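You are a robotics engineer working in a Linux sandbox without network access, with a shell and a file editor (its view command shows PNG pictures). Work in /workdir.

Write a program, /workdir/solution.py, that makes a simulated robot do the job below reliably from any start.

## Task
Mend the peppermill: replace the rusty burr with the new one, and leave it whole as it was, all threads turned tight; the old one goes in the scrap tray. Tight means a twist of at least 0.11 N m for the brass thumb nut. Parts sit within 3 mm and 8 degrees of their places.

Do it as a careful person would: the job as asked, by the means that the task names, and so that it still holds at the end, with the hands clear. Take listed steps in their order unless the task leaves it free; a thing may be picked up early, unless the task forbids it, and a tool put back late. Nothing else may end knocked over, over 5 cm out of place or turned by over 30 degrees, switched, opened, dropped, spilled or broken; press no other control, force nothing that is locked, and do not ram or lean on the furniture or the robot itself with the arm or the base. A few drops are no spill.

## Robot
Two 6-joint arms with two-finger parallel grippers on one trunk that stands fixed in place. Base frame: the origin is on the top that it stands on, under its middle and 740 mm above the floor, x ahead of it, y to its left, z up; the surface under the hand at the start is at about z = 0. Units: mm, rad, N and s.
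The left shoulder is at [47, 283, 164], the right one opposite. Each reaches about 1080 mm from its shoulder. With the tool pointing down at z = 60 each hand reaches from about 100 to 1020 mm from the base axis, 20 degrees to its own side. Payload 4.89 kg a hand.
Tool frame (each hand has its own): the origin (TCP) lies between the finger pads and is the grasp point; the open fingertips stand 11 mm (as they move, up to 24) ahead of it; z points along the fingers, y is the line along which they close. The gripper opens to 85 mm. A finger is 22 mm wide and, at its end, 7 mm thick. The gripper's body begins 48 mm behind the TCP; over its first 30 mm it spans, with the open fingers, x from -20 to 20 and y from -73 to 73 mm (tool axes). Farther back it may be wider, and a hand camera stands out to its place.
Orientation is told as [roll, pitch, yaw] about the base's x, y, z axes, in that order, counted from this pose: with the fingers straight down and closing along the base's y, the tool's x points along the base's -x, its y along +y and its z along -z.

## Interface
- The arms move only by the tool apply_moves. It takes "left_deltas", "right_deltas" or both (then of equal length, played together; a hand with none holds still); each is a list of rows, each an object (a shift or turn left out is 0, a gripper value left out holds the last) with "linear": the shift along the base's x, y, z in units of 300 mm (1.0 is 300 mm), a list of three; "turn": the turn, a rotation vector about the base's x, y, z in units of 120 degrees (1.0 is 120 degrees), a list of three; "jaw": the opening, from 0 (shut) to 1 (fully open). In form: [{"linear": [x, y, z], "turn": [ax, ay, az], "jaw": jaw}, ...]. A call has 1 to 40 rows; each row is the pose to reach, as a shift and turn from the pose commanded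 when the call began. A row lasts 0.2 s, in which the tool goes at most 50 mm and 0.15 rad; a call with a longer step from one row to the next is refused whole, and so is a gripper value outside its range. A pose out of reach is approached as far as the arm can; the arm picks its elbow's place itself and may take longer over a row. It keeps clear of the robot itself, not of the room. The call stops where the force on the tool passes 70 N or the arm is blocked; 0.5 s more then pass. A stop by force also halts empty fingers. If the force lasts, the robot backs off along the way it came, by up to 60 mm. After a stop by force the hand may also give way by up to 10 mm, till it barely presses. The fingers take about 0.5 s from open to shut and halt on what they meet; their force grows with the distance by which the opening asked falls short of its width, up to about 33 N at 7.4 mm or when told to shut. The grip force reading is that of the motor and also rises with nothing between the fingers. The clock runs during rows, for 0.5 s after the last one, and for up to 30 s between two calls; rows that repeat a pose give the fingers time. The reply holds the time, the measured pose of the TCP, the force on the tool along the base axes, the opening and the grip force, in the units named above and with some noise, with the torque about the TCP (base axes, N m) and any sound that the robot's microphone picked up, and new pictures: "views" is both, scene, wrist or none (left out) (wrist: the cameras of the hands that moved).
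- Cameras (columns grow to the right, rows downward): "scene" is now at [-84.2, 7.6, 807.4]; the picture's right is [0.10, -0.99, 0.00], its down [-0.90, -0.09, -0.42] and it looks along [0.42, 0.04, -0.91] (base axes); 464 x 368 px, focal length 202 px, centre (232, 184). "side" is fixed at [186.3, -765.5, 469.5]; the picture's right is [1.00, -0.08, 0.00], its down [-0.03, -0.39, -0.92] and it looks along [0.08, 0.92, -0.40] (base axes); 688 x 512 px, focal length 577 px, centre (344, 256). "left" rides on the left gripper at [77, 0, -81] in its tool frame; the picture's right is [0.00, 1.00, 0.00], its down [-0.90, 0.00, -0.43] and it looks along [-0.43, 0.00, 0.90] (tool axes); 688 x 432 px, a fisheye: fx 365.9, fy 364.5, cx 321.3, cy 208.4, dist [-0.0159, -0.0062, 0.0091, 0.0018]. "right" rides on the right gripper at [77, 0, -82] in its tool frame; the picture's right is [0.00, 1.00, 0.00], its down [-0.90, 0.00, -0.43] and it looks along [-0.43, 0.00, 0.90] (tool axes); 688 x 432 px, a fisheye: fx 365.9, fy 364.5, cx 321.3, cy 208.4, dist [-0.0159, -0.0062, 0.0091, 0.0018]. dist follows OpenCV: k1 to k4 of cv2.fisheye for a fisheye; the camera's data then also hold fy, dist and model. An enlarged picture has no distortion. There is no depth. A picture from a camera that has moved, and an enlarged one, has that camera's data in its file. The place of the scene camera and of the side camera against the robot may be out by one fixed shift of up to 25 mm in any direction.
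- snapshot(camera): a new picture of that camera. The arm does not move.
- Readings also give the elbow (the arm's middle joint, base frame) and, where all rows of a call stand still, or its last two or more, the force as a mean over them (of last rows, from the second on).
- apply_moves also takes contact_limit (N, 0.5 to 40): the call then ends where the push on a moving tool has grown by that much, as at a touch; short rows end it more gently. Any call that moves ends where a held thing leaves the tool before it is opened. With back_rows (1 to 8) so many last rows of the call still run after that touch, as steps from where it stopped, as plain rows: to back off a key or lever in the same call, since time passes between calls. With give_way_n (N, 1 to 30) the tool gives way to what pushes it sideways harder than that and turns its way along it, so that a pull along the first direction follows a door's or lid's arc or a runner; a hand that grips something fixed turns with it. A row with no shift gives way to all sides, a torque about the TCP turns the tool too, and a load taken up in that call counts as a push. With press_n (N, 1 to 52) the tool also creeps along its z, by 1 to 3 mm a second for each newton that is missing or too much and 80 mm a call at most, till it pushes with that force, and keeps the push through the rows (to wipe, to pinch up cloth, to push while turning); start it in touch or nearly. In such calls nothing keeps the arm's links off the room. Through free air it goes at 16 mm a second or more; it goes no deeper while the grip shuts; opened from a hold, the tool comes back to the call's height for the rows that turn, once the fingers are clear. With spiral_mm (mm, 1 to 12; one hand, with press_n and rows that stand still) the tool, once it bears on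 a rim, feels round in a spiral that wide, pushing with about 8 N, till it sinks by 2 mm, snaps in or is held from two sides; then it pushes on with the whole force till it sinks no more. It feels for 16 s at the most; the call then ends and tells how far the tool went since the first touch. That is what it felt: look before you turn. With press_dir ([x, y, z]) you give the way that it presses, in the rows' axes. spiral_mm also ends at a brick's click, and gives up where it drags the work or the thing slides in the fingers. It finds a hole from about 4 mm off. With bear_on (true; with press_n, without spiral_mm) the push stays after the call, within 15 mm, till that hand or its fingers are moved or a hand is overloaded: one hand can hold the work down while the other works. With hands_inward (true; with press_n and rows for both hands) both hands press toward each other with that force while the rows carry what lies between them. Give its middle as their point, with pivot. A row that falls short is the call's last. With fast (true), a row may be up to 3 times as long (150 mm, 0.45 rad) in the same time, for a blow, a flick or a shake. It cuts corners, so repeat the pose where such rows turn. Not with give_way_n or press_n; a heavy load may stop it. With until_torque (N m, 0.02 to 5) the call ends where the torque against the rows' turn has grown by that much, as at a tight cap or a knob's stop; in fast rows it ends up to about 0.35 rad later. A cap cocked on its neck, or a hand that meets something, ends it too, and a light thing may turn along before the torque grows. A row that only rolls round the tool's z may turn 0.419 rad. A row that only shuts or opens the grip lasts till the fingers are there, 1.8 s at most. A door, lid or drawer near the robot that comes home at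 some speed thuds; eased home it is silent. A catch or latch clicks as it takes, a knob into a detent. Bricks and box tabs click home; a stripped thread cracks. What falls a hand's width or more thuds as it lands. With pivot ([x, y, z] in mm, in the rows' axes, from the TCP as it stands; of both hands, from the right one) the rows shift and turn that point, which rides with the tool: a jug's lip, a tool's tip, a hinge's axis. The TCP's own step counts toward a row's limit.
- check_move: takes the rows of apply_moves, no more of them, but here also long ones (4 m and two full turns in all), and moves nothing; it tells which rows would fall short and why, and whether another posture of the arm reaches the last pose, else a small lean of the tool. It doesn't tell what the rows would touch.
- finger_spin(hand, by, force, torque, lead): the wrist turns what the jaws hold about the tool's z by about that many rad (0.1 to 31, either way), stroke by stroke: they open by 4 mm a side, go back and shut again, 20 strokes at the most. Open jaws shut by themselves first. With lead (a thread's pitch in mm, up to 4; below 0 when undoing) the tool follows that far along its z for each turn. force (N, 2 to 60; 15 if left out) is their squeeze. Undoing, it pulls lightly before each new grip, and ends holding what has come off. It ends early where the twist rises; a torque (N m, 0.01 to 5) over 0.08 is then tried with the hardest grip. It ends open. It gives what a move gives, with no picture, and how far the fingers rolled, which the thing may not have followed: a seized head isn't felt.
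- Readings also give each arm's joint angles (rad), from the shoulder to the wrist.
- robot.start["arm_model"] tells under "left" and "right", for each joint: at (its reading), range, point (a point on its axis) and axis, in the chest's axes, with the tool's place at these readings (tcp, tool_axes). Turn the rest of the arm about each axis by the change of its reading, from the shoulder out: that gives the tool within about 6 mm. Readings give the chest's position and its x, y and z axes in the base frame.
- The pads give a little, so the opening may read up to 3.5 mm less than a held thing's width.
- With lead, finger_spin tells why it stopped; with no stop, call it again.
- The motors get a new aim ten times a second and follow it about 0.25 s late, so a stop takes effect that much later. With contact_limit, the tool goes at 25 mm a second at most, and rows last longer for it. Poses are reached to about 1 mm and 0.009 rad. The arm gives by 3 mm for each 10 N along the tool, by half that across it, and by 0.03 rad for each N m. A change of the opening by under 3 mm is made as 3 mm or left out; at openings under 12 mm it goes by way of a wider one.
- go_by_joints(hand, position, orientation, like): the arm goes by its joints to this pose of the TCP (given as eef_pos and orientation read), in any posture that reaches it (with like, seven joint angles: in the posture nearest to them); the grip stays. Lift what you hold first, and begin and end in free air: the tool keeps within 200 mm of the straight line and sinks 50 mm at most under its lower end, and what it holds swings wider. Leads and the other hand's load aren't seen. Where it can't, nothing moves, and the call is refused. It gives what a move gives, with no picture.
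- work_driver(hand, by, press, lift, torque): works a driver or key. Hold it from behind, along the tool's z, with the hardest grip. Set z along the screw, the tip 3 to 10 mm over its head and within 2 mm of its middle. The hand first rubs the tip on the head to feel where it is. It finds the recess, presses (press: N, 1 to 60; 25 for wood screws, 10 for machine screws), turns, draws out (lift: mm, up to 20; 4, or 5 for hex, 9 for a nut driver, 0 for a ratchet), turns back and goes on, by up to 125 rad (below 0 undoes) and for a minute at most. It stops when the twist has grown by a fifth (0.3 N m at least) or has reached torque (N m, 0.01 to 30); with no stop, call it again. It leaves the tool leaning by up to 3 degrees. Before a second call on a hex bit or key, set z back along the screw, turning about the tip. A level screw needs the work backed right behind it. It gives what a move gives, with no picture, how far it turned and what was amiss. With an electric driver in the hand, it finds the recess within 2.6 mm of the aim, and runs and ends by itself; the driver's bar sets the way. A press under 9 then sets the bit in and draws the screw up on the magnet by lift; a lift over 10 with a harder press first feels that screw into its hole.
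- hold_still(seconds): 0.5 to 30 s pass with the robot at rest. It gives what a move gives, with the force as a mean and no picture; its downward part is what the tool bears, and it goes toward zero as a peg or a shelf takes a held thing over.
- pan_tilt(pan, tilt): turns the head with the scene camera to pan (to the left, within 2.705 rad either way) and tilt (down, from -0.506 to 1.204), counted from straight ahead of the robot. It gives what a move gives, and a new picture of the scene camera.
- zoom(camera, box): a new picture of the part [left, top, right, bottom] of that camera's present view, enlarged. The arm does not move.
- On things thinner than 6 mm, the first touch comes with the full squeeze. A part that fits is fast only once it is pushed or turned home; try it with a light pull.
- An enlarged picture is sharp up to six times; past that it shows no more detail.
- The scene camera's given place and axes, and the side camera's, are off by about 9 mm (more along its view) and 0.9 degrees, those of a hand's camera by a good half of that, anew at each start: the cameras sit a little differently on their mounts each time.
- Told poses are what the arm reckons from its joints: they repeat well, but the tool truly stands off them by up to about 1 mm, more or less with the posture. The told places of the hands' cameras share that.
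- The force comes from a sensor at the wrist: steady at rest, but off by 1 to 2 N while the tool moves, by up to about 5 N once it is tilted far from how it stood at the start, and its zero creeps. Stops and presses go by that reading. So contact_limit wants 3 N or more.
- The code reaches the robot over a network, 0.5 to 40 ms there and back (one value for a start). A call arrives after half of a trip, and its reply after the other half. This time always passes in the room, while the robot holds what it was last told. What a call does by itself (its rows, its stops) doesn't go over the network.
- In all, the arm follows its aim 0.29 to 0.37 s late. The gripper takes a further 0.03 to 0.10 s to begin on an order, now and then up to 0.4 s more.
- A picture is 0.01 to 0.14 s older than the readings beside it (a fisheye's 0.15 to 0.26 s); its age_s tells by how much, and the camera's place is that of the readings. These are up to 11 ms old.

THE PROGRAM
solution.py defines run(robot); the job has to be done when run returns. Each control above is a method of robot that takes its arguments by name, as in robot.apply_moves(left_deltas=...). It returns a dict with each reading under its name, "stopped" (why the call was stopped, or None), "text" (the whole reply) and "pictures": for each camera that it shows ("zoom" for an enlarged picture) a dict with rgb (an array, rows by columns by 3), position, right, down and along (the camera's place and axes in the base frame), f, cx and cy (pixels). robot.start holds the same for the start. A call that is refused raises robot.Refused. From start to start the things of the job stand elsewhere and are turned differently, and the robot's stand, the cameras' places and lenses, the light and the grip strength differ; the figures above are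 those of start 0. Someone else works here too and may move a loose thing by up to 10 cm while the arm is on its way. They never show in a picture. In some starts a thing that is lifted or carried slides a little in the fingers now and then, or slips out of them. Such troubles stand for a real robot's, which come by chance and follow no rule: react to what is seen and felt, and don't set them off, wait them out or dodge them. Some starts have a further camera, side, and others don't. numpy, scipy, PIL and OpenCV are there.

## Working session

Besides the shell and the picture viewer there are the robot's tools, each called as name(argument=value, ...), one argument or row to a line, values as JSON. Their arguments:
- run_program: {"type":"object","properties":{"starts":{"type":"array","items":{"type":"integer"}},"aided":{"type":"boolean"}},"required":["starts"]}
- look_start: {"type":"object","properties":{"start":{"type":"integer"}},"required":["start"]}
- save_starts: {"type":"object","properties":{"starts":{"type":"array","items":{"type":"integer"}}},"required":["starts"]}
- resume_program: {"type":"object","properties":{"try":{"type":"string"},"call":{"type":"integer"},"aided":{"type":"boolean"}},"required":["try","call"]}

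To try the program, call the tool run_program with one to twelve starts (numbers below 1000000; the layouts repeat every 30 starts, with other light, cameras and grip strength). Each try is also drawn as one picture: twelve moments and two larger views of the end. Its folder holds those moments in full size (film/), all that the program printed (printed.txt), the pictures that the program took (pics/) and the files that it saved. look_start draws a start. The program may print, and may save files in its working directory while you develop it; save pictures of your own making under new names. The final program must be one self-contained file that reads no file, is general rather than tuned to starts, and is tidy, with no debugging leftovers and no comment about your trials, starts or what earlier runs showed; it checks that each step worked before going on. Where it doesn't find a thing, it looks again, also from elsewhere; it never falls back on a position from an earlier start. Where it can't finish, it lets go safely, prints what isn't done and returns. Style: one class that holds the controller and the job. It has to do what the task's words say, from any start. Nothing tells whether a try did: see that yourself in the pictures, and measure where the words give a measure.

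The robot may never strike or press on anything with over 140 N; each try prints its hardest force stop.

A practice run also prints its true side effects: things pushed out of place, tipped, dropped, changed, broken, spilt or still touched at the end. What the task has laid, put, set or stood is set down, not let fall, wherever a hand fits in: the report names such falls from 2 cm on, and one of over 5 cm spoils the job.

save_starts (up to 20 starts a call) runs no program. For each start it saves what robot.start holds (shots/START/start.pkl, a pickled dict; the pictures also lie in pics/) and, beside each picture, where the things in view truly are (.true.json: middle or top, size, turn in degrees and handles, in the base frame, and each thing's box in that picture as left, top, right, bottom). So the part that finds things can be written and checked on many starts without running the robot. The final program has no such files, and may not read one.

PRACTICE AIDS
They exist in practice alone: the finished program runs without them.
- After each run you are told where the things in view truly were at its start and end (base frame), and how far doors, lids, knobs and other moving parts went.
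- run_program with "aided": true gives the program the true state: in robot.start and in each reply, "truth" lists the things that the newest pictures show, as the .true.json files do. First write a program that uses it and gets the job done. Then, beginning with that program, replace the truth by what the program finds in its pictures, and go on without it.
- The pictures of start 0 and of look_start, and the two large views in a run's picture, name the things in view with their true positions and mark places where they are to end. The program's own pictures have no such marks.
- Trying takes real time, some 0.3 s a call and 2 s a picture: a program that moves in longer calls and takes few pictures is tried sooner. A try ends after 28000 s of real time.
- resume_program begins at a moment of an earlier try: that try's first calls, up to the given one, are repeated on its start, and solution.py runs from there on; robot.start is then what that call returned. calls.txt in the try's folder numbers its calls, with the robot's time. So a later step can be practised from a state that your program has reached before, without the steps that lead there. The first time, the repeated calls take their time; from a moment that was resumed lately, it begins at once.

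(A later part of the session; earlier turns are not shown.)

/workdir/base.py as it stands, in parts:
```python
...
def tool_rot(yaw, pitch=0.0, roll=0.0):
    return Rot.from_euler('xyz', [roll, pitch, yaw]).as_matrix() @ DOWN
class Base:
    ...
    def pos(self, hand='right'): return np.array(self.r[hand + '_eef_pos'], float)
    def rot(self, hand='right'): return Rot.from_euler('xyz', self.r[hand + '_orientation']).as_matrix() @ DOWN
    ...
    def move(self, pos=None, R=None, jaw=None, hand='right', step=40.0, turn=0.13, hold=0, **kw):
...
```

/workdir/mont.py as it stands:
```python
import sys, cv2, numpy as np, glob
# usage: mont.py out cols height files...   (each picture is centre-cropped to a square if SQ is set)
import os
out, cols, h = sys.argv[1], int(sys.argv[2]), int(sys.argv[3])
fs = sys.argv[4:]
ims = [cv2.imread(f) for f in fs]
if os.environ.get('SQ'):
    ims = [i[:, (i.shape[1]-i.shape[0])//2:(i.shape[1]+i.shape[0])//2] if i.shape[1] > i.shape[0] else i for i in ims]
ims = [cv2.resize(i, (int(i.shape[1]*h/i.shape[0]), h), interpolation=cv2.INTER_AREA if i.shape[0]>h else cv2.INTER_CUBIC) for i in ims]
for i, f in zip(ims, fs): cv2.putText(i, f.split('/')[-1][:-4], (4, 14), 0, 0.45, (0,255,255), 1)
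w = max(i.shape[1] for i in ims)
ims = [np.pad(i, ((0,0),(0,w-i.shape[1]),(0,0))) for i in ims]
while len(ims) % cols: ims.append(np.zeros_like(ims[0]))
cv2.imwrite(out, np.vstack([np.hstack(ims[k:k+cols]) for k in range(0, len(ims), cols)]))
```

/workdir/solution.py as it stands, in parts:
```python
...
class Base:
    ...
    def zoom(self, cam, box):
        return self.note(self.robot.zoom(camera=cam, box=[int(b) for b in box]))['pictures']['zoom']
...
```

```bash
cd /workdir; sed 's/ F \[.*//' runs/009_start0/printed.txt | cut -c1-300
```

```text
start t 425.4 [212.2, -262.4, 200.8] [-0.002, -0.004, 1.824]
right hand would fall short: row 2 (row 2: the arm would meet the robot's body; short by 25.0 mm and 0.0 rad; no clear posture reaches the last pose from here; it does with the tool turned by [0.0, -0.262, 0.0] rad about the base axes)
(212, -262) -120:no -90:no -60:no -30:no 0:no 30:no 60:no 90:no 120:no 150:no 180:no 210:no
(142, -248) -120:no -90:no -60:no -30:no 0:no 30:no 60:no 90:no 120:no 150:no 180:no 210:no
(186, -277) -120:no -90:no -60:no -30:no 0:no 30:no 60:no 90:no 120:no 150:no 180:no 210:no
(203, -376) -120:no -90:no -60:no -30:no 0:no 30:no 60:no 90:no 120:no 150:no 180:no 210:no
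(206, -333) -120:no -90:no -60:no -30:no 0:no 30:no 60:no 90:no 120:no 150:no 180:no 210:no
(190, -291) -120:no -90:no -60:no -30:no 0:no 30:no 60:no 90:no 120:no 150:no 180:no 210:no
(150, -330) -120:no -90:no -60:no -30:no 0:no 30:no 60:no 90:no 120:no 150:no 180:no 210:no
(120, -200) -120:no -90:no -60:no -30:no 0:no 30:no 60:no 90:no 120:no 150:no 180:no 210:no
(120, -100) -120:ok -90:ok -60:ok -30:ok 0:ok 30:ok 60:ok 90:ok 120:ok 150:ok 180:ok 210:ok
(100, 100) -120:no -90:ok -60:ok -30:ok 0:ok 30:ok 60:ok 90:ok 120:ok 150:ok 180:ok 210:ok
over t 429.9 [274.0, 9.6, 189.7] [0.0, 0.0, 1.824]
bob t 431.9 [273.5, 9.4, 189.3] [-0.002, -0.004, 1.824]
bob 3 (0.3, 0) t 433.0 [273.6, 9.4, 189.7] [-0.002, -0.004, 1.824]
bob 3 (0.3, 0) t 434.1 [274.5, 9.4, 189.4] [-0.002, -0.004, 1.822]
bob 3 (0.3, 0) t 435.2 [274.6, 9.5, 189.0] [-0.002, -0.004, 1.824]
bob 3 (-0.3, 0) t 436.3 [274.5, 9.5, 189.0] [-0.002, -0.004, 1.824]
bob 3 (-0.3, 0) t 437.4 [274.5, 9.5, 189.1] [-0.002, -0.004, 1.824]
bob 3 (0, 0.3) t 438.4 [274.4, 9.5, 189.3] [-0.002, -0.004, 1.824]
bob 3 (0, 0.3) t 439.5 [274.6, 10.1, 189.1] [-0.002, -0.004, 1.824]
bob 3 (0, -0.3) t 440.6 [274.5, 10.0, 189.4] [-0.002, -0.004, 1.824]
bob 3 (0, -0.3) t 441.7 [274.3, 9.9, 189.7] [-0.002, -0.004, 1.824]
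bob t 442.8 [274.1, 9.4, 189.0] [-0.002, -0.004, 1.822]
bob 6 (0.3, 0) t 443.9 [273.9, 9.4, 189.3] [-0.002, -0.004, 1.824]
bob 6 (0.3, 0) t 445.0 [275.3, 9.6, 189.6] [-0.002, -0.004, 1.824]
bob 6 (0.3, 0) t 446.1 [275.2, 9.6, 189.7] [-0.002, -0.004, 1.824]
bob 6 (-0.3, 0) t 447.2 [275.2, 9.5, 189.4] [-0.002, -0.004, 1.822]
bob 6 (-0.3, 0) t 448.2 [275.1, 9.5, 189.9] [-0.002, -0.004, 1.824]
bob 6 (0, 0.3) t 449.3 [274.6, 10.0, 189.2] [-0.002, -0.004, 1.824]
bob 6 (0, 0.3) t 450.4 [274.5, 9.9, 189.1] [-0.002, -0.004, 1.824]
bob 6 (0, -0.3) t 451.5 [274.4, 9.8, 189.5] [-0.002, -0.004, 1.824]
bob 6 (0, -0.3) t 452.6 [274.3, 9.8, 189.4] [-0.002, -0.004, 1.824]
down t 453.7 [274.5, 9.7, 183.1] [-0.002, -0.004, 1.824]
down t 454.8 [274.3, 9.7, 177.3] [-0.002, -0.004, 1.824]
down t 455.9 [274.2, 10.0, 171.3] [-0.002, -0.004, 1.824]
down t 457.0 [274.5, 9.5, 165.3] [-0.002, -0.004, 1.822]
down t 458.1 [274.3, 9.8, 159.4] [-0.002, -0.004, 1.824]
up80 t 459.1 [274.3, 9.8, 239.6] [-0.004, -0.004, 1.822]
down80 t 460.2 [274.5, 9.8, 159.3] [0.0, -0.002, 1.824]
up80 t 461.3 [274.3, 9.7, 239.2] [-0.004, -0.004, 1.822]
down80 t 462.4 [274.9, 9.1, 159.3] [0.0, -0.002, 1.824]
up80 t 463.5 [274.9, 9.0, 239.4] [-0.004, -0.004, 1.824]
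down80 t 464.6 [274.1, 9.5, 159.2] [0.0, -0.002, 1.824]
```

```bash
cd /workdir; cat > e7.py <<'E'
def run(robot):
    b = Base(robot)
    Z = np.array([0, 0, 1.])
    b.move([470, 290, 580], hand='left')
    b.move([300, -200, 380])
    for p in [(212, -262), (142, -248), (186, -277), (203, -376), (206, -333), (253,-389), (251,-244), (150, -330), (120, -200), (280, -300)]:
        d = np.array(p) - [60, -420]; r = np.hypot(*d)
        pan = np.arctan2(d[1], d[0]) - np.arcsin(min(1, 127 / r))
        print(p, 'r', round(r), 'pan', round(np.degrees(pan)))
        for off in (-30, 0, 30, 60):
          for flip in (0, 1):
            out = []
            for lean in (0, 8, 15, 25, 35):
                a = pan + np.radians(off)
                R = Rot.from_euler('z', a).as_matrix() @ Rot.from_euler('y', np.radians(lean)).as_matrix() @ tool_rot(np.pi * flip * 0.999)
                w = Rot.from_matrix(R @ b.rot().T).as_rotvec() / np.radians(120)
                rows = [{'linear': list((np.array([*p, z]) - b.pos()) / 300), 'turn': list(w)} for z in (185, 35)]
                t = robot.check_move(right_deltas=rows)['text']
                out.append(f"{lean}:{'ok' if 'every row' in t else 'no'}")
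            print('   off', off, 'flip', flip, ' '.join(out))
E
cat base.py e7.py > solution.py
```

```text
(no output)
```

run_program(
  starts=[0],
  aided=true,
)

```text
start 0: the program ran to its end; ended at 12 s after 402 calls; force stops 0; side effects: none; picture: runs/010_start0/film.png
truly, at the start (base frame, mm): peppermill body middle [276.0, 10.0, 69.0], turned -76.0 degrees; new burr middle [212.0, -262.0, 19.0], turned -77.0 degrees; brass hopper middle [276.0, 10.0, 89.0], turned -76.0 degrees; mill crank middle [283.0, -19.0, 130.0], turned -76.0 degrees; brass thumb nut middle [276.0, 10.0, 137.0], turned -76.0 degrees; rusty burr middle [276.0, 10.0, 79.0], turned -76.0 degrees; mill scrap top [253.0, 302.0, 4.0], turned -76.0 degrees; peppermill leaflet middle [461.0, 65.0, 133.0], turned -88.0 degrees
truly, at the end (base frame, mm): peppermill body middle [276.0, 10.0, 69.0], turned -76.0 degrees; new burr middle [212.0, -262.0, 19.0], turned -77.0 degrees; brass hopper middle [276.0, 10.0, 89.0], turned -76.0 degrees; mill crank middle [283.0, -19.0, 130.0], turned -76.0 degrees; brass thumb nut middle [276.0, 10.0, 137.0], turned -76.0 degrees; rusty burr middle [276.0, 10.0, 79.0], turned -76.0 degrees; mill scrap top [253.0, 302.0, 4.0], turned -76.0 degrees; blue spares tray middle [212.0, -262.0, 6.0], turned -77.0 degrees; peppermill leaflet middle [461.0, 65.0, 133.0], turned -88.0 degrees
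 35:no
   off 30 flip 0 0:no 8:no 15:no 25:no 35:no
   off 30 flip 1 0:no 8:no 15:no 25:no 35:no
   off 60 flip 0 0:no 8:no 15:no 25:ok 35:ok
   off 60 flip 1 0:no 8:no 15:no 25:ok 35:ok
(206, -333) r 170 pan -18
   off -30 flip 0 0:no 8:no 15:no 25:no 35:no
   off -30 flip 1 0:no 8:no 15:no 25:no 35:no
   off 0 flip 0 0:no 8:no 15:no 25:no 35:ok
   off 0 flip 1 0:no 8:no 15:no 25:no 35:no
   off 30 flip 0 0:no 8:no 15:no 25:ok 35:ok
   off 30 flip 1 0:no 8:no 15:ok 25:ok 35:ok
   off 60 flip 0 0:no 8:no 15:ok 25:ok 35:ok
   off 60 flip 1 0:no 8:no 15:ok 25:ok 35:ok
(253, -389) r 195 pan -31
   off -30 flip 0 0:no 8:no 15:no 25:no 35:no
   off -30 flip 1 0:no 8:no 15:no 25:no 35:no
   off 0 flip 0 0:no 8:no 15:no 25:ok 35:ok
   off 0 flip 1 0:no 8:no 15:no 25:no 35:no
   off 30 flip 0 0:no 8:no 15:ok 25:ok 35:ok
   off 30 flip 1 0:no 8:no 15:no 25:no 35:no
   off 60 flip 0 0:no 8:no 15:ok 25:ok 35:ok
   off 60 flip 1 0:no 8:no 15:ok 25:ok 35:ok
(251, -244) r 260 pan 13
   off -30 flip 0 0:ok 8:ok 15:ok 25:ok 35:ok
   off -30 flip 1 0:ok 8:ok 15:ok 25:ok 35:ok
   off 0 flip 0 0:ok 8:ok 15:ok 25:ok 35:ok
   off 0 flip 1 0:no 8:no 15:no 25:no 35:no
   off 30 flip 0 0:ok 8:ok 15:ok 25:ok 35:ok
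   off 30 flip 1 0:ok 8:ok 15:ok 25:ok 35:ok
   off 60 flip 0 0:ok 8:ok 15:ok 25:ok 35:ok
   off 60 flip 1 0:ok 8:ok 15:ok 25:ok 35:ok
(150, -330) r 127 pan -41
   off -30 flip 0 0:no 8:no 15:no 25:no 35:no
   off -30 flip 1 0:no 8:no 15:no 25:no 35:no
   off 0 flip 0 0:no 8:no 15:no 25:no 35:no
   off 0 flip 1 0:no 8:no 15:no 25:no 35:no
   off 30 flip 0 0:no 8:no 15:no 25:no 35:no
   off 30 flip 1 0:no 8:no 15:no 25:no 35:no
   off 60 flip 0 0:no 8:no 15:no 25:no 35:no
   off 60 flip 1 0:no 8:no 15:no 25:no 35:no
(120, -200) r 228 pan 41
   off -30 flip 0 0:no 8:ok 15:ok 25:ok 35:ok
   off -30 flip 1 0:no 8:no 15:no 25:no 35:no
   off 0 flip 0 0:no 8:ok 15:ok 25:ok 35:ok
   off 0 flip 1 0:no 8:no 15:no 25:no 35:no
   off 30 flip 0 0:no 8:ok 15:ok 25:ok 35:ok
   off 30 flip 1 0:no 8:ok 15:ok 25:ok 35:ok
   off 60 flip 0 0:no 8:ok 15:ok 25:ok 35:ok
   off 60 flip 1 0:no 8:ok 15:ok 25:ok 35:ok
(280, -300) r 251 pan -2
   off -30 flip 0 0:ok 8:ok 15:ok 25:ok 35:ok
   off -30 flip 1 0:ok 8:ok 15:ok 25:ok 35:ok
   off 0 flip 0 0:ok 8:ok 15:ok 25:ok 35:ok
   off 0 flip 1 0:no 8:no 15:no 25:no 35:no
   off 30 flip 0 0:ok 8:ok 15:ok 25:ok 35:ok
   off 30 flip 1 0:ok 8:ok 15:ok 25:ok 35:ok
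   off 60 flip 0 0:ok 8:ok 15:ok 25:ok 35:ok
   off 60 flip 1 0:ok 8:ok 15:ok 25:ok 35:ok
```

```bash
cd /workdir; python3 - <<'E'
import re
L=open('runs/010_start0/printed.txt').read().split('\n')
cur=''
for l in L:
    if l.startswith('('): print(cur); cur=l+' | '
    elif l.strip():
        m=re.findall(r'(\d+):ok',l); t=l.split()
        cur+=f" o{t[1]}f{t[3]}:{','.join(m) or '-'}"
print(cur)
E
```

```text
(212, -262) r 219 pan 11 |  o-30f0:8,15,25,35 o-30f1:8,15,25,35 o0f0:8,15,25,35 o0f1:- o30f0:8,15,25,35 o30f1:8,15,25,35 o60f0:8,15,25,35 o60f1:8,15,25,35
(142, -248) r 191 pan 23 |  o-30f0:- o-30f1:- o0f0:25,35 o0f1:- o30f0:15,25,35 o30f1:15,25,35 o60f0:15,25,35 o60f1:15,25,35
(186, -277) r 191 pan 7 |  o-30f0:- o-30f1:- o0f0:25,35 o0f1:- o30f0:15,25,35 o30f1:15,25,35 o60f0:15,25,35 o60f1:15,25,35
(203, -376) r 150 pan -41 |  o-30f0:- o-30f1:- o0f0:- o0f1:- o30f0:- o30f1:- o60f0:25,35 o60f1:25,35
(206, -333) r 170 pan -18 |  o-30f0:- o-30f1:- o0f0:35 o0f1:- o30f0:25,35 o30f1:15,25,35 o60f0:15,25,35 o60f1:15,25,35
(253, -389) r 195 pan -31 |  o-30f0:- o-30f1:- o0f0:25,35 o0f1:- o30f0:15,25,35 o30f1:- o60f0:15,25,35 o60f1:15,25,35
(251, -244) r 260 pan 13 |  o-30f0:0,8,15,25,35 o-30f1:0,8,15,25,35 o0f0:0,8,15,25,35 o0f1:- o30f0:0,8,15,25,35 o30f1:0,8,15,25,35 o60f0:0,8,15,25,35 o60f1:0,8,15,25,35
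(150, -330) r 127 pan -41 |  o-30f0:- o-30f1:- o0f0:- o0f1:- o30f0:- o30f1:- o60f0:- o60f1:-
(120, -200) r 228 pan 41 |  o-30f0:8,15,25,35 o-30f1:- o0f0:8,15,25,35 o0f1:- o30f0:8,15,25,35 o30f1:8,15,25,35 o60f0:8,15,25,35 o60f1:8,15,25,35
(280, -300) r 251 pan -2 |  o-30f0:0,8,15,25,35 o-30f1:0,8,15,25,35 o0f0:0,8,15,25,35 o0f1:- o30f0:0,8,15,25,35 o30f1:0,8,15,25,35 o60f0:0,8,15,25,35 o60f1:0,8,15,25,35
```

```bash
cd /workdir; cat > aided.py <<'E'
import numpy as np, cv2
from scipy.spatial.transform import Rotation as Rot
DOWN = np.diag([-1.0, 1.0, -1.0]); Z = np.array([0, 0, 1.]); ARM = np.array([60., -420])
def rz(a): return Rot.from_euler('z', a).as_matrix()
def ry(a): return Rot.from_euler('y', a).as_matrix()
def tool_rot(yaw, lean=0.0): return rz(yaw) @ ry(lean) @ DOWN
def wrap(a): return (a + np.pi) % (2 * np.pi) - np.pi
def pan_for(p):
    d = np.asarray(p)[:2] - ARM
    return np.arctan2(d[1], d[0]) - np.arcsin(min(1, 127 / np.hypot(*d)))
def project(p, X):
    d = np.atleast_2d(X) - p['position']
    x, y, z = d @ p['right'], d @ p['down'], d @ p['along']
    if p.get('model') == 'fisheye':
        r = np.hypot(x, y) + 1e-9; th = np.arctan2(r, z); k = p['dist']
        td = th * (1 + k[0]*th**2 + k[1]*th**4 + k[2]*th**6 + k[3]*th**8)
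        return np.c_[p['cx'] + p['f'] * td * x / r, p['cy'] + p['fy'] * td * y / r]
    return np.c_[p['cx'] + p['f'] * x / z, p['cy'] + p.get('fy', p['f']) * y / z]
class Lost(Exception): pass
class Job:
    def __init__(self, robot):
        self.robot = robot; self.truth = {}; self.note(robot.start); self.n = 0
    def note(self, r):
        if 'right_eef_pos' in r: self.r = r
        for x in r.get('truth') or []:
            old = self.truth.get(x['name']); self.truth[x['name']] = x
        return r
    def T(self, tag, *names):
        for n in names:
            t = self.truth.get(n); print('   T', tag, n, t and (t['centre'], t['yaw'], t['tilt'], t['foot_top_z']))
    def c(self, n): return np.array([*self.truth[n].get('centre', self.truth[n].get('top'))[:2], 0.])
    @property
    def pos(self): return np.array(self.r['right_eef_pos'], float)
    @property
    def rot(self): return Rot.from_euler('xyz', self.r['right_orientation']).as_matrix() @ DOWN
    @property
    def yaw(self):
        q = self.r['right_joint angles']; y = self.r['right_orientation'][2]
        return q[0] - q[6] + wrap(y - (q[0] - q[6]))
    def brief(self, tag):
        r = self.r; hand = 'right'
        print(tag, 't', r['clock'], r[hand+'_eef_pos'], r[hand+'_orientation'], 'F', r.get('right_mean force', r[hand+'_wrist_force']), 'M', r[hand+'_moment'], 'gap', r[hand+'_finger_gap'], r[hand+'_grip_force'], (r['stopped'] or '')[:60])
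    def play(self, rows, **kw):
        r = self.note(self.robot.apply_moves(right_deltas=rows, **kw))
        extra = r['text'].split('head pan')[1].split('\n')[1:]
        extra = [e for e in extra if 'changed by as much' not in e]
        if extra: print('   !!', r['clock'], r['right_eef_pos'], r['right_finger_gap'], extra)
        return r
    def path(self, pos, R, step=40., turn=0.13):
        p0, R0, y0 = self.pos, self.rot, self.yaw
        pos = p0 if pos is None else np.array(pos, float)
        if R is None: R, y1 = R0, y0
        else:
            y1 = Rot.from_matrix(R @ DOWN).as_euler('xyz')[2]; pn = pan_for(pos); y1 = pn + wrap(y1 - pn)
        t0 = Rot.from_matrix(rz(-y0) @ R0 @ DOWN).as_rotvec(); t1 = Rot.from_matrix(rz(-y1) @ R @ DOWN).as_rotvec()
        n = int(max(1, np.ceil(np.linalg.norm(pos - p0) / step), np.ceil((abs(y1 - y0) + np.linalg.norm(t1 - t0)) / turn)))
        return [(p0 + (pos - p0) * s, rz(y0 + (y1 - y0) * s) @ Rot.from_rotvec(t0 + (t1 - t0) * s).as_matrix() @ DOWN) for s in np.arange(1, n + 1) / n]
    def rows(self, poses, p0, R0, jaw=None):
        out = []
        for p, R in poses:
            row = {'linear': list((p - p0) / 300), 'turn': list(Rot.from_matrix(R @ R0.T).as_rotvec() / np.radians(120))}
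            if jaw is not None: row['jaw'] = jaw / 85
            out.append(row)
        return out
    def move(self, pos=None, R=None, jaw=None, step=40., hold=0, **kw):
        poses = self.path(pos, R, step); poses += [poses[-1]] * hold
        p0, R0 = self.pos, self.rot
        while poses:
            part, poses = poses[:22], poses[22:]
            r = self.play(self.rows(part, p0, R0, jaw), **kw); p0, R0 = part[-1]
            if r['stopped']: break
        return r
    def settle(self, pos, R, tol=0.3):
        for k in range(5):
            if np.linalg.norm((self.pos - pos)[:2]) < tol and k: break
            self.play(self.rows([(pos + 3 * Z, R), (pos, R)], self.pos, self.rot))
    def ok(self, pts, R):
        poses = []
        for p in pts: poses.append((np.array(p, float), R))
        mid = self.path(pts[0], R, 1000, 1.0)
        return 'every row' in self.robot.check_move(right_deltas=self.rows(mid + poses[1:], self.pos, self.rot))['text']
    def over(self, p, R, z=190, jaw=None):
        if self.pos[2] < z - 2: self.move([*self.pos[:2], z], step=25)
        self.move([p[0], p[1], max(z, self.pos[2])], R, jaw=jaw)
        if self.pos[2] > z + 2: self.move([p[0], p[1], z], R)
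    def jaw(self, w):
        return self.play([{'jaw': w / 85}] * 3)
    def snap(self, cam='right'):
        return self.note(self.robot.snapshot(camera=cam))['pictures'][cam]
    def look(self, X, half):
        p = self.snap(); u, v = project(p, X)[0]
        u = np.clip(u, half, 688 - half); v = np.clip(v, half, 432 - half)
        self.note(self.robot.zoom(camera='right', box=[int(u-half), int(v-half), int(u+half), int(v+half)]))
    def roll(self, angle, rate=0.4, dz=0, **kw):
        n = int(np.ceil(abs(angle) / rate)); ax = -self.rot[:, 2]
        return self.play([{'turn': list(Z * angle * s / np.radians(120)), 'linear': [0, 0, dz * s / 300]} for s in np.arange(1, n + 1) / n], **kw)
    def held(self, name, tag):
        t = self.truth[name]; d = self.rot.T @ (np.array(t['centre']) - self.pos)
        print('   H', tag, name, 't', self.r['clock'], 'in tool', d.round(1), 'tilt', t['tilt'], 'yaw', t['yaw'], 'gap', self.r['right_finger_gap'], 'z', t['foot_top_z'])
        if np.linalg.norm(d) > 50 or self.r['right_finger_gap'] < 5: self.snap('side'); raise Lost(name)
    def spots(self):
        m, leaf = self.c('peppermill body'), self.truth['peppermill leaflet']
        taken = [(m, 155), (self.c('new burr'), 135), (self.c('mill scrap'), 135), (np.array([0, 0, 0.]), 140), (np.array([60, -420, 0.]), 270), (np.array([60, 350, 0.]), 250)]
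        out = []
        for k in range(3):
            best = None
            for x in range(100, 500, 10):
                for y in range(-400, 300, 10):
                    p = np.array([x, y, 0.])
                    if x > leaf['centre'][0] - 96 - 70: continue
                    s = min(np.linalg.norm(p - q) - r for q, r in taken)
                    s = min(s, 0) * 10 - np.linalg.norm(p - m)
                    if best is None or s > best[0]: best = (s, p)
            out.append(best[1]); taken.append((best[1], 110))
        print('spots', out)
        return out
    def put(self, q, R, z, w):
        self.over(q, R); self.move(q + (z + 10) * Z, R); self.settle(q + (z + 10) * Z, R)
        self.move(q + (z - 6) * Z, step=2, contact_limit=3); self.brief('put'); p = self.pos
        self.jaw(w); self.move(q + 110 * Z, step=25); return p
    def find(self, name, R, z=120, jaw=85):
        for k in range(3):
            q = self.c(name); self.over(q, R, jaw=jaw); self.move(q + z * Z, R); self.look(q + 15 * Z, 100); self.T('find', name)
            if np.linalg.norm(self.c(name) - q) < 5: break
            print('   MOVED', name, q, self.c(name))
        return self.c(name)
    def mill(self, R):
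        for k in range(3):
            m = self.c('peppermill body'); self.over(m, R); self.look(m + 120 * Z, 110)
            if np.linalg.norm(self.c('peppermill body') - m) < 3: break
            print('   MOVED mill', m, self.c('peppermill body'))
        return self.c('peppermill body')
    def insert(self, name, tcp, R, zs):
        self.settle(np.array([*tcp[:2], zs]), R); self.brief('aim')
        for k in range(6):
            r = self.move(tcp - 3 * Z, step=3, contact_limit=4); self.brief('ins')
            if self.pos[2] < tcp[2] + 1.5: return
            a = k * 2.4
            self.move(self.pos + 3 * Z); self.settle(np.array([tcp[0] + .8 * np.cos(a), tcp[1] + .8 * np.sin(a), self.pos[2]]), R); tcp = np.array([*self.pos[:2], tcp[2]])
        print('   STUCK', name); self.snap('side')
    def run(self):
        d = np.array([470, 290, 580]) - self.r['left_eef_pos']; n = int(np.ceil(np.linalg.norm(d) / 40))
        self.note(self.robot.apply_moves(left_deltas=[{'linear': list(d * s / n / 300)} for s in range(1, n + 1)]))
        first = {k: self.c(k) for k in self.truth}
        self.move([*self.pos[:2], 400])
        for y in (-200, 120):
            self.move([330, y, 400], tool_rot(0)); self.snap()
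        m = self.c('peppermill body'); cy = np.radians(self.truth['peppermill body']['yaw']); R = tool_rot(cy + np.pi)
        self.over(m, tool_rot(cy + np.pi / 2), 330); self.mill(tool_rot(cy + np.pi / 2)); self.mill(tool_rot(cy + np.pi * 1.3)); m = self.mill(R)
        spots = self.spots()
        pn = pan_for(m); z = 153
        self.move(m + 180 * Z, tool_rot(pn - 2.9), jaw=36); self.move(m + z * Z, step=10); self.settle(m + z * Z, tool_rot(pn - 2.9))
        for k in range(9):
            self.jaw(0)
            if k == 0:
                for j in range(5): self.roll(0.06, 0.02); self.brief('break')
                self.roll(5.5, dz=1)
            else: self.roll(5.8, dz=1)
            self.brief('undo')
            if k >= 5:
                self.move(self.pos + 2 * Z, step=1, hold=3); self.brief('pull')
                if self.r['right_mean force'][2] > -3: break
                self.move(self.pos - 1.5 * Z, step=2)
            self.jaw(36); self.roll(-5.8); z += 0.92; self.settle(m + z * Z, tool_rot(pn - 2.9), 0.5)
        self.move(self.pos + 30 * Z, step=8); self.move(None, R); self.look(self.pos - 15 * Z, 100); self.held('brass thumb nut', 'lifted'); self.T('', 'peppermill body')
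        at = {}
        at['nut'] = self.put(spots[2], R, 26, 45); self.snap(); self.T('put', 'brass thumb nut')
        m = self.mill(R); self.move(m + 175 * Z, jaw=36); self.move(m + 140 * Z, step=12); self.settle(m + 140 * Z, R); self.jaw(0); self.move(m + 185 * Z, step=8)
        self.look(self.pos - 15 * Z, 150); self.held('mill crank', 'lifted')
        at['crank'] = self.put(spots[1], R, 28, 40); self.snap(); self.T('put', 'mill crank')
        m = self.mill(R); self.move(m + 160 * Z, jaw=85); self.move(m + 113 * Z, step=15); self.settle(m + 113 * Z, R); self.jaw(0); self.move(m + 200 * Z, step=10)
        self.look(self.pos - 15 * Z, 150); self.held('brass hopper', 'lifted')
        at['hopper'] = self.put(spots[0], R, 48, 85); self.snap(); self.T('put', 'brass hopper')
        m = self.mill(R); self.move(m + 160 * Z, jaw=46); self.move(m + 95 * Z, step=15); self.settle(m + 95 * Z, R); self.jaw(0); self.move(m + 190 * Z, step=10)
        self.look(self.pos - 15 * Z, 100); self.held('rusty burr', 'lifted')
        q0 = self.c('mill scrap')
        for dx, yw in [(dx, yw) for dx in (0, 30) for yw in (104, 135, 60, 170, 0)]:
            q = q0 + [dx, 0, 0]; Rt = tool_rot(np.radians(yw))
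            if self.ok([q + 190 * Z, q + 100 * Z, q + 33 * Z], Rt): break
        else: print('   NO TRAY POSE')
        self.over(q, Rt); self.snap(); self.held('rusty burr', 'over tray'); q = q + self.c('mill scrap') - q0
        self.put(q, Rt, 34, 46); self.snap(); self.T('put', 'rusty burr')
        def lean_for(q):
            d = q[:2] - ARM; a = np.arctan2(d[1], d[0])
            for lean in (0, 12, 20, 28):
                Rb = tool_rot(a, np.radians(lean))
                if self.ok([q + 190 * Z, q + 100 * Z, q + 33 * Z], Rb): break
            print('lean', lean); return Rb, np.radians(lean)
        self.move([*self.pos[:2], 200]); self.move([300, -150, 200], tool_rot(0.5))
        Rb, lean = lean_for(self.c('new burr')); q = self.find('new burr', Rb, jaw=50); Rb, lean = lean_for(q)
        off = 20 * (Z * np.cos(lean) - Rb[:, 2] * 0) ; tcp = q + 14 * Z - 20.5 * Rb[:, 2]
        self.move(tcp + 40 * Z, Rb); self.move(tcp, step=12); self.settle(tcp, Rb); self.jaw(0); self.brief('new'); grip = self.pos - (q + 5 * Z)
        self.move(self.pos + 40 * Z, step=10); self.look(self.pos + 15 * Rb[:, 2], 100); self.held('new burr', 'lifted')
        turn = rz(cy + np.pi - Rot.from_matrix(Rb @ DOWN).as_euler('xyz')[2]); Rm = turn @ Rb
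        m = self.mill(Rm); self.held('new burr', 'over mill'); self.over(m + turn @ grip, Rm)
        self.insert('new burr', m + 65 * Z + turn @ grip, Rm, 174); self.jaw(46); self.move([*self.pos[:2], 190], step=20); self.snap(); self.T('fit', 'new burr', 'peppermill body')
        for name, key, w, zg, zs, zseat in [('brass hopper', 'hopper', 85, 48, 192, 113), ('mill crank', 'crank', 36, 25, 168, 140), ('brass thumb nut', 'nut', 40, 26, 168, 159)]:
            q = self.find(name, R, jaw=w); Rg = R
            if key == 'crank':
                a = np.radians(self.truth[name]['yaw']); q = q - 30 * np.array([np.cos(a), np.sin(a), 0]); Rg = tool_rot(a + np.pi)
            if np.linalg.norm((q - at[key])[:2]) < 2: q = np.array([*at[key][:2], 0]); Rg = R
            self.move(q + (zg + 40) * Z, Rg); self.move(q + zg * Z, step=12); self.settle(q + zg * Z, Rg); self.jaw(0); self.brief('grip')
            self.move(self.pos + 40 * Z, step=10); self.snap(); self.held(name, 'lifted')
            self.over(self.pos, R, 200); m = self.mill(R); self.held(name, 'over mill')
            self.insert(name, m + zseat * Z, R, zs)
            if key != 'nut':
                self.jaw(w); self.move([*self.pos[:2], 190], step=20); self.snap(); self.T('fit', name, 'peppermill body')
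        z = self.pos[2]; pn = pan_for(m)
        done = False
        for k in range(10):
            room = self.r['right_joint angles'][6]; a = 2.9 - room
            if k < 5: r = self.roll(-a, 0.3, dz=-a / 6.28, until_torque=0.1); self.brief('screw')
            else:
                for j in range(2):
                    r = self.roll(-a / 2, 0.08, dz=-a / 12.56, until_torque=0.1); self.brief('screw slow')
                    if r['stopped']: break
            if r['stopped']:
                for j in range(6):
                    self.roll(-0.03, 0.015); self.brief('tight')
                done = True; break
            z -= a / 6.28
            self.jaw(36); self.roll(5.8); self.settle(m + z * Z, tool_rot(pn + 2.9), 0.5); self.jaw(0)
        self.jaw(40); self.move(m + 230 * Z); self.snap(); self.T('end', 'brass thumb nut', 'mill crank', 'brass hopper', 'peppermill body')
def run(robot):
    try: Job(robot).run()
    except Lost as e: print('LOST', e)
E
cp aided.py solution.py
```

```text
(no output)
```

run_program(
  starts=[0],
  aided=true,
)

```text
start 0: the program ran to its end; ended at 264 s after 200 calls; force stops 0; side effects: none; picture: runs/011_start0/film.png
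truly, at the start (base frame, mm): peppermill body middle [276.0, 10.0, 69.0], turned -76.0 degrees; new burr middle [212.0, -262.0, 19.0], turned -77.0 degrees; brass hopper middle [276.0, 10.0, 89.0], turned -76.0 degrees; mill crank middle [283.0, -19.0, 130.0], turned -76.0 degrees; brass thumb nut middle [276.0, 10.0, 137.0], turned -76.0 degrees; rusty burr middle [276.0, 10.0, 79.0], turned -76.0 degrees; mill scrap top [253.0, 302.0, 4.0], turned -76.0 degrees; peppermill leaflet middle [461.0, 65.0, 133.0], turned -88.0 degrees
truly, at the end (base frame, mm): peppermill body middle [276.0, 10.0, 69.0], turned -76.0 degrees; new burr middle [276.0, 10.0, 79.0], turned -20.0 degrees; brass hopper middle [158.0, -133.0, 28.0], turned -71.0 degrees; mill crank middle [157.0, 72.0, 15.0], turned -76.0 degrees; brass thumb nut middle [290.0, 170.0, 10.0], turned -29.0 degrees; rusty burr middle [253.0, 303.0, 18.0], turned -76.0 degrees; mill scrap top [253.0, 302.0, 4.0], turned -76.0 degrees; blue spares tray middle [212.0, -263.0, 6.0], turned -77.0 degrees; peppermill leaflet middle [461.0, 65.0, 133.0], turned -88.0 degrees; scrap tray middle [253.0, 302.0, 11.0], turned -76.0 degrees
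19.6 z [154.0, 191.0]
put t 157.1 [150.1, 100.4, 29.3] [0.003, -0.001, 1.814] F [-0.3, 0.2, 0.1] M [-0.02, -0.05, -0.01] gap 19.6 32.7 stopped in row 7 (right hand): the force on the tool changed
   T put mill crank ([157.0, 72.0, 15.0], -76.0, 0, [0.0, 30.0])
   H lifted brass hopper t 171.5 in tool [ 0.1 -0.1 25.3] tilt 0 yaw -76.0 gap 58.0 z [150.0, 199.0]
put t 178.5 [189.8, -119.9, 49.2] [0.007, -0.005, 1.819] F [-0.7, 0.1, -1.9] M [-0.01, -0.1, 0.0] gap 58.0 33.2 stopped in row 7 (right hand): the force on the tool changed
   T put brass hopper ([190.0, -120.0, 24.0], -76.0, 0, [0.0, 48.0])
   H lifted rusty burr t 192.9 in tool [-0.2  0.6 15.7] tilt 0 yaw -76.0 gap 31.9 z [160.0, 187.0]
   H over tray rusty burr t 195.3 in tool [-0.4 -0.2 16.3] tilt 0 yaw -76.0 gap 31.9 z [161.0, 188.0]
put t 200.9 [253.4, 302.8, 33.6] [0.002, -0.002, 1.813] F [-0.6, 0.6, 0.2] M [-0.04, -0.11, 0.0] gap 31.9 32.6 stopped in row 8 (right hand): the force on the tool changed
   T put rusty burr ([253.0, 303.0, 18.0], -76.0, 0, [4.0, 31.0])
lean 12
   T find new burr ([212.0, -262.0, 19.0], -77.0, 0, [5.0, 32.0])
lean 12
new t 218.2 [215.1, -258.7, 34.0] [-0.004, 0.211, 0.805] F [-0.85, -0.62, -1.56] M [0.1, 0.01, -0.02] gap 31.9 33.6 
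   H lifted new burr t 219.7 in tool [ 2.1  0.1 16.3] tilt 0 yaw -77.0 gap 31.9 z [45.0, 72.0]
   H over mill new burr t 223.8 in tool [ 2.2  0.1 16.5] tilt 0 yaw -19.0 gap 31.9 z [161.0, 188.0]
aim t 229.2 [274.9, 14.1, 173.9] [0.001, 0.21, 1.815] F [-1.8, -0.2, -2.2] M [0.02, -0.25, 0.04] gap 31.9 32.9 
ins t 231.5 [274.9, 14.2, 154.2] [0.001, 0.21, 1.815] F [-1.3, 1.2, -1.0] M [0.03, -0.2, 0.05] gap 31.9 32.8 stopped in row 9 (right hand): the force on the tool changed
ins t 239.0 [275.3, 14.2, 154.1] [0.003, 0.21, 1.815] F [-2.1, 0.8, -1.5] M [0.02, -0.17, 0.04] gap 31.9 33.3 stopped in row 3 (right hand): the force on the tool changed
ins t 249.3 [274.9, 15.2, 93.9] [-0.005, 0.209, 1.814] F [-1.6, 0.2, -1.1] M [-0.01, -0.23, 0.02] gap 31.9 33.1 stopped in row 1 (right hand): the force on the tool changed
   T fit new burr ([276.0, 10.0, 79.0], -20.0, 0, [65.0, 92.0])
   T fit peppermill body ([276.0, 10.0, 69.0], -76.0, 0, [0.0, 137.0])
   T find brass hopper ([190.0, -120.0, 24.0], -76.0, 0, [0.0, 48.0])
grip t 262.7 [188.8, -120.6, 45.7] [-0.009, 0.0, 1.819] F [0.86, 0.46, 5.38] M [-0.04, 0.06, -0.03] gap 0.0 25.5 
   H lifted brass hopper t 264.2 in tool [ 3.8 32.8 57.1] tilt 85 yaw -71.0 gap 0.0 z [-10.0, 66.0]
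LOST brass hopper
```

```bash
cd /workdir; cut -c1-220 runs/011_start0/printed.txt | head -50
```

```text
spots [array([ 190., -120.,    0.]), array([150., 100.,   0.]), array([290., 170.,   0.])]
break t 32.0 [275.9, 10.2, 153.6] [0.002, 0.009, -2.005] F [-0.6, 0.9, 0.2] M [-0.07, -0.09, -0.05] gap 24.3 32.7 
break t 33.3 [275.9, 10.2, 153.6] [0.002, 0.007, -1.946] F [-0.9, 3.4, 0.1] M [0.02, -0.11, -0.04] gap 24.3 33.2 
break t 34.6 [276.0, 10.2, 153.7] [0.002, 0.007, -1.888] F [-0.6, -0.2, 0.5] M [0.04, -0.09, -0.02] gap 24.3 32.5 
break t 35.9 [276.0, 10.2, 153.7] [0.002, 0.007, -1.828] F [-0.8, -0.3, 0.5] M [0.02, -0.13, -0.03] gap 24.3 33.0 
break t 37.2 [276.0, 10.2, 153.7] [0.002, 0.007, -1.766] F [-0.2, 0.1, 0.5] M [-0.03, -0.03, -0.03] gap 24.3 33.4 
undo t 40.6 [275.8, 10.3, 154.5] [-0.002, 0.002, -2.541] F [-1.0, 3.6, 0.1] M [0.01, -0.16, -0.02] gap 24.3 32.9 
undo t 53.4 [275.8, 10.4, 155.2] [-0.003, -0.007, -2.545] F [-3.8, -0.1, 0.8] M [-0.01, -0.06, -0.03] gap 23.9 32.9 
undo t 65.3 [275.4, 10.1, 155.7] [0.0, -0.002, -2.544] F [-0.5, 4.0, -0.7] M [-0.05, -0.2, -0.03] gap 24.3 32.8 
undo t 76.7 [275.7, 10.3, 156.9] [0.0, 0.0, -2.541] F [-4.2, -0.4, 0.7] M [0.05, -0.13, -0.04] gap 24.3 32.4 
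undo t 89.3 [275.6, 10.0, 157.8] [-0.004, -0.006, -2.547] F [-3.5, -0.7, 0.0] M [0.0, -0.11, -0.01] gap 24.3 33.4 
undo t 100.7 [275.5, 10.1, 158.6] [0.002, 0.0, -2.543] F [-0.7, -0.4, 0.3] M [0.05, -0.13, -0.03] gap 24.3 32.8 
pull t 102.4 [275.5, 10.1, 158.6] [0.002, 0.0, -2.541] F [-0.31, 0.68, -5.66] M [-0.03, -0.18, 0.0] gap 24.3 32.9 
undo t 114.8 [276.3, 10.1, 159.3] [-0.002, -0.002, -2.541] F [-0.2, -0.1, 0.0] M [-0.01, -0.04, -0.01] gap 24.3 32.5 
pull t 116.5 [276.2, 10.2, 161.0] [-0.004, -0.002, -2.543] F [-0.5, 0.08, -0.66] M [0.02, -0.09, -0.02] gap 24.3 33.1 
   H lifted brass thumb nut t 121.6 in tool [-0.2  0.3 16.9] tilt 0 yaw -28.0 gap 24.3 z [166.0, 185.0]
   T  peppermill body ([276.0, 10.0, 69.0], -76.0, 0, [0.0, 137.0])
put t 132.4 [290.0, 169.7, 26.2] [0.0, 0.002, 1.82] F [0.0, 0.4, 0.5] M [-0.03, -0.04, -0.01] gap 24.3 32.4 stopped in row 8 (right hand): the force on the tool changed
   T put brass thumb nut ([290.0, 170.0, 10.0], -29.0, 0, [0.0, 19.0])
   H lifted mill crank t 150.2 in tool [31.1 -0.6 11.8] tilt 5 yaw -76.0 gap 19.6 z [154.0, 191.0]
put t 157.1 [150.1, 100.4, 29.3] [0.003, -0.001, 1.814] F [-0.3, 0.2, 0.1] M [-0.02, -0.05, -0.01] gap 19.6 32.7 stopped in row 7 (right hand): the force on the tool changed
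   T put mill crank ([157.0, 72.0, 15.0], -76.0, 0, [0.0, 30.0])
   H lifted brass hopper t 171.5 in tool [ 0.1 -0.1 25.3] tilt 0 yaw -76.0 gap 58.0 z [150.0, 199.0]
put t 178.5 [189.8, -119.9, 49.2] [0.007, -0.005, 1.819] F [-0.7, 0.1, -1.9] M [-0.01, -0.1, 0.0] gap 58.0 33.2 stopped in row 7 (right hand): the force on the tool changed
   T put brass hopper ([190.0, -120.0, 24.0], -76.0, 0, [0.0, 48.0])
   H lifted rusty burr t 192.9 in tool [-0.2  0.6 15.7] tilt 0 yaw -76.0 gap 31.9 z [160.0, 187.0]
   H over tray rusty burr t 195.3 in tool [-0.4 -0.2 16.3] tilt 0 yaw -76.0 gap 31.9 z [161.0, 188.0]
put t 200.9 [253.4, 302.8, 33.6] [0.002, -0.002, 1.813] F [-0.6, 0.6, 0.2] M [-0.04, -0.11, 0.0] gap 31.9 32.6 stopped in row 8 (right hand): the force on the tool changed
   T put rusty burr ([253.0, 303.0, 18.0], -76.0, 0, [4.0, 31.0])
lean 12
   T find new burr ([212.0, -262.0, 19.0], -77.0, 0, [5.0, 32.0])
lean 12
new t 218.2 [215.1, -258.7, 34.0] [-0.004, 0.211, 0.805] F [-0.85, -0.62, -1.56] M [0.1, 0.01, -0.02] gap 31.9 33.6 
   H lifted new burr t 219.7 in tool [ 2.1  0.1 16.3] tilt 0 yaw -77.0 gap 31.9 z [45.0, 72.0]
   H over mill new burr t 223.8 in tool [ 2.2  0.1 16.5] tilt 0 yaw -19.0 gap 31.9 z [161.0, 188.0]
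aim t 229.2 [274.9, 14.1, 173.9] [0.001, 0.21, 1.815] F [-1.8, -0.2, -2.2] M [0.02, -0.25, 0.04] gap 31.9 32.9 
ins t 231.5 [274.9, 14.2, 154.2] [0.001, 0.21, 1.815] F [-1.3, 1.2, -1.0] M [0.03, -0.2, 0.05] gap 31.9 32.8 stopped in row 9 (right hand): the force on the tool changed
ins t 239.0 [275.3, 14.2, 154.1] [0.003, 0.21, 1.815] F [-2.1, 0.8, -1.5] M [0.02, -0.17, 0.04] gap 31.9 33.3 stopped in row 3 (right hand): the force on the tool changed
ins t 249.3 [274.9, 15.2, 93.9] [-0.005, 0.209, 1.814] F [-1.6, 0.2, -1.1] M [-0.01, -0.23, 0.02] gap 31.9 33.1 stopped in row 1 (right hand): the force on the tool changed
   T fit new burr ([276.0, 10.0, 79.0], -20.0, 0, [65.0, 92.0])
   T fit peppermill body ([276.0, 10.0, 69.0], -76.0, 0, [0.0, 137.0])
   T find brass hopper ([190.0, -120.0, 24.0], -76.0, 0, [0.0, 48.0])
grip t 262.7 [188.8, -120.6, 45.7] [-0.009, 0.0, 1.819] F [0.86, 0.46, 5.38] M [-0.04, 0.06, -0.03] gap 0.0 25.5 
   H lifted brass hopper t 264.2 in tool [ 3.8 32.8 57.1] tilt 85 yaw -71.0 gap 0.0 z [-10.0, 66.0]
LOST brass hopper
```

```bash
cd /workdir; tail -14 runs/011_start0/calls.txt | tr '\n' ';'; python3 mont.py v/a.png 2 432 $(ls runs/011_start0/pics/*.png | tail -4)
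```

```text
187 252.5 s snapshot;188 254.0 s apply_moves;189 255.1 s apply_moves;190 255.1 s snapshot;191 255.2 s zoom;192 256.1 s apply_moves;193 257.5 s apply_moves;194 258.6 s apply_moves;195 259.7 s apply_moves;196 260.8 s apply_moves;197 262.7 s apply_moves;198 264.2 s apply_moves;199 264.2 s snapshot;200 264.2 s snapshot;
```

View /workdir/v/a.png

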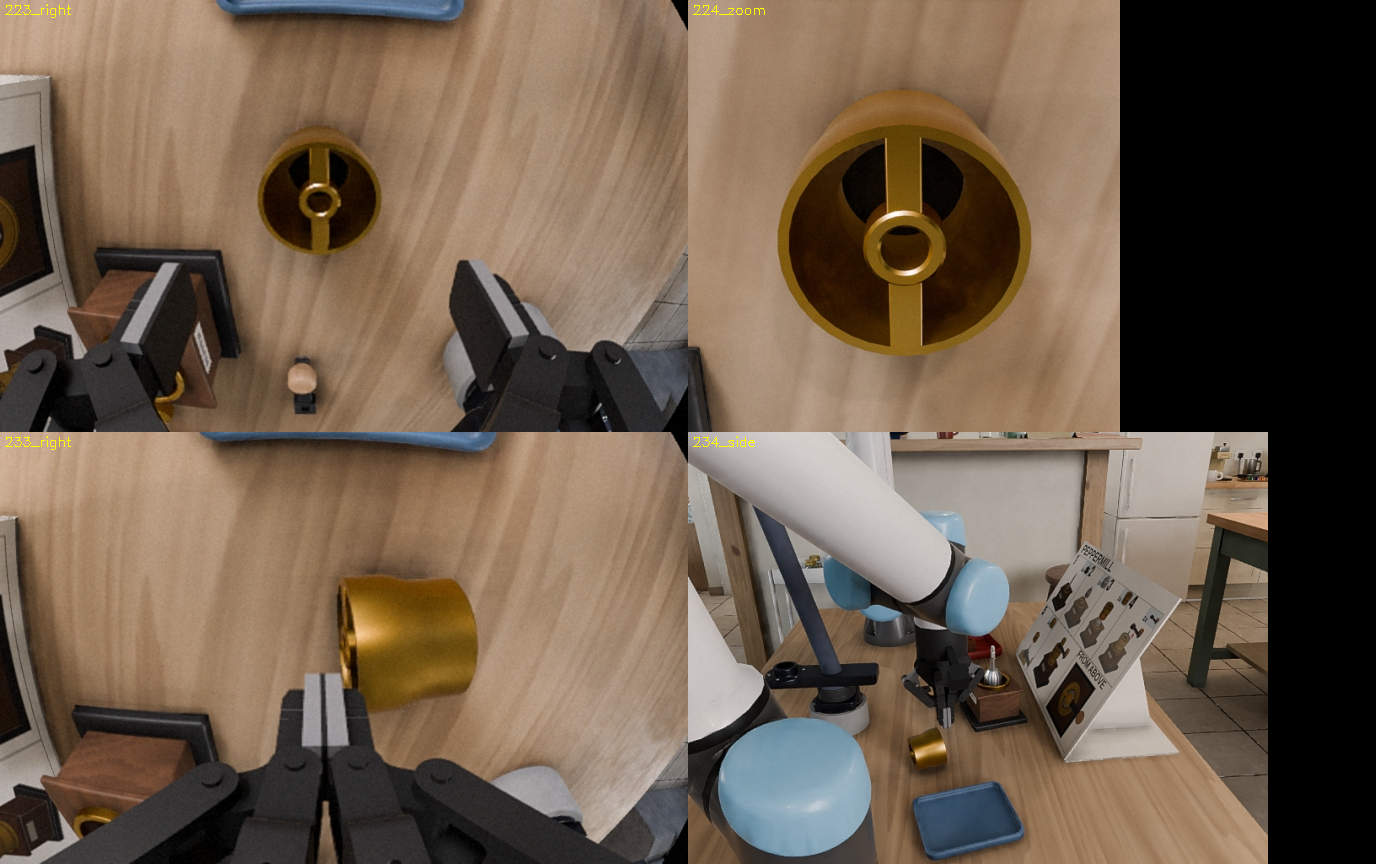

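```bash
cd /workdir; python3 - <<'E'
s=open('aided.py').read().split('def run(robot):')[0]
s+='''def run(robot):
    j = Job(robot); j.snap(); j.T('a', 'brass hopper'); j.brief('a')
    q = np.array([189.8, -119.9, 0]); R = tool_rot(np.radians(104))
    j.move(q + 88 * Z, R); j.brief('88'); j.snap(); j.T('b', 'brass hopper')
    j.move(q + 48 * Z, step=12); j.brief('48'); j.snap(); j.T('c', 'brass hopper')
    j.settle(q + 48 * Z, R); j.brief('settle'); j.snap(); j.T('d', 'brass hopper')
    j.jaw(0); j.brief('grip'); j.snap(); j.T('e', 'brass hopper')
'''
open('solution.py','w').write(s)
E
```

```text
(no output)
```

resume_program(
  try="runs/011_start0",
  call=189,
  aided=true,
)

```text
start 0: the program ran to its end; ended at 263 s after 11 calls; force stops 0; side effects: mill hopper is still touched; picture: runs/012_start0/film.png
truly, at the start (base frame, mm): peppermill body middle [276.0, 10.0, 69.0], turned -76.0 degrees; new burr middle [212.0, -262.0, 19.0], turned -77.0 degrees; brass hopper middle [276.0, 10.0, 89.0], turned -76.0 degrees; mill crank middle [283.0, -19.0, 130.0], turned -76.0 degrees; brass thumb nut middle [276.0, 10.0, 137.0], turned -76.0 degrees; rusty burr middle [276.0, 10.0, 79.0], turned -76.0 degrees; mill scrap top [253.0, 302.0, 4.0], turned -76.0 degrees; peppermill leaflet middle [461.0, 65.0, 133.0], turned -88.0 degrees
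truly, at the end (base frame, mm): peppermill body middle [276.0, 10.0, 69.0], turned -76.0 degrees; new burr middle [276.0, 10.0, 79.0], turned -20.0 degrees; brass hopper middle [151.0, -129.0, 34.0], turned -77.0 degrees; mill crank middle [157.0, 72.0, 15.0], turned -76.0 degrees; brass thumb nut middle [290.0, 170.0, 10.0], turned -29.0 degrees; rusty burr middle [253.0, 303.0, 18.0], turned -76.0 degrees; mill scrap top [253.0, 302.0, 4.0], turned -76.0 degrees; blue spares tray middle [212.0, -263.0, 6.0], turned -77.0 degrees; peppermill leaflet middle [461.0, 65.0, 133.0], turned -88.0 degrees; scrap tray middle [253.0, 302.0, 11.0], turned -76.0 degrees
   T a brass hopper ([190.0, -120.0, 24.0], -76.0, 0, [0.0, 48.0])
a t 255.1 [189.5, -119.7, 120.7] [0.0, 0.002, 1.815] F [-0.6, 0.2, 0.2] M [-0.02, -0.11, -0.01] gap 85.1 0.1 
88 t 256.0 [190.0, -120.5, 87.8] [0.0, 0.002, 1.817] F [-0.2, 0.3, -0.3] M [-0.04, -0.03, 0.0] gap 85.1 0.0 
   T b brass hopper ([116.0, -138.0, 24.0], -76.0, 0, [0.0, 48.0])
48 t 257.6 [191.2, -119.1, 51.2] [0.006, 0.0, 1.817] F [1.3, 0.5, 7.2] M [-0.06, 0.23, 0.04] gap 85.1 0.2 
   T c brass hopper ([123.0, -136.0, 30.0], -76.0, 16, [-1.0, 61.0])
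settle t 260.9 [189.6, -119.8, 48.2] [-0.002, 0.005, 1.808] F [1.9, 1.5, 9.0] M [-0.12, 0.16, 0.01] gap 84.0 0.0 
   T d brass hopper ([125.0, -135.0, 31.0], -76.0, 20, [-1.0, 64.0])
grip t 262.8 [189.0, -120.4, 45.3] [-0.005, 0.007, 1.806] F [0.5, 0.58, 4.46] M [-0.04, -0.05, -0.02] gap 0.0 25.6 
   T e brass hopper ([151.0, -129.0, 34.0], -77.0, 64, [-3.0, 71.0])
```

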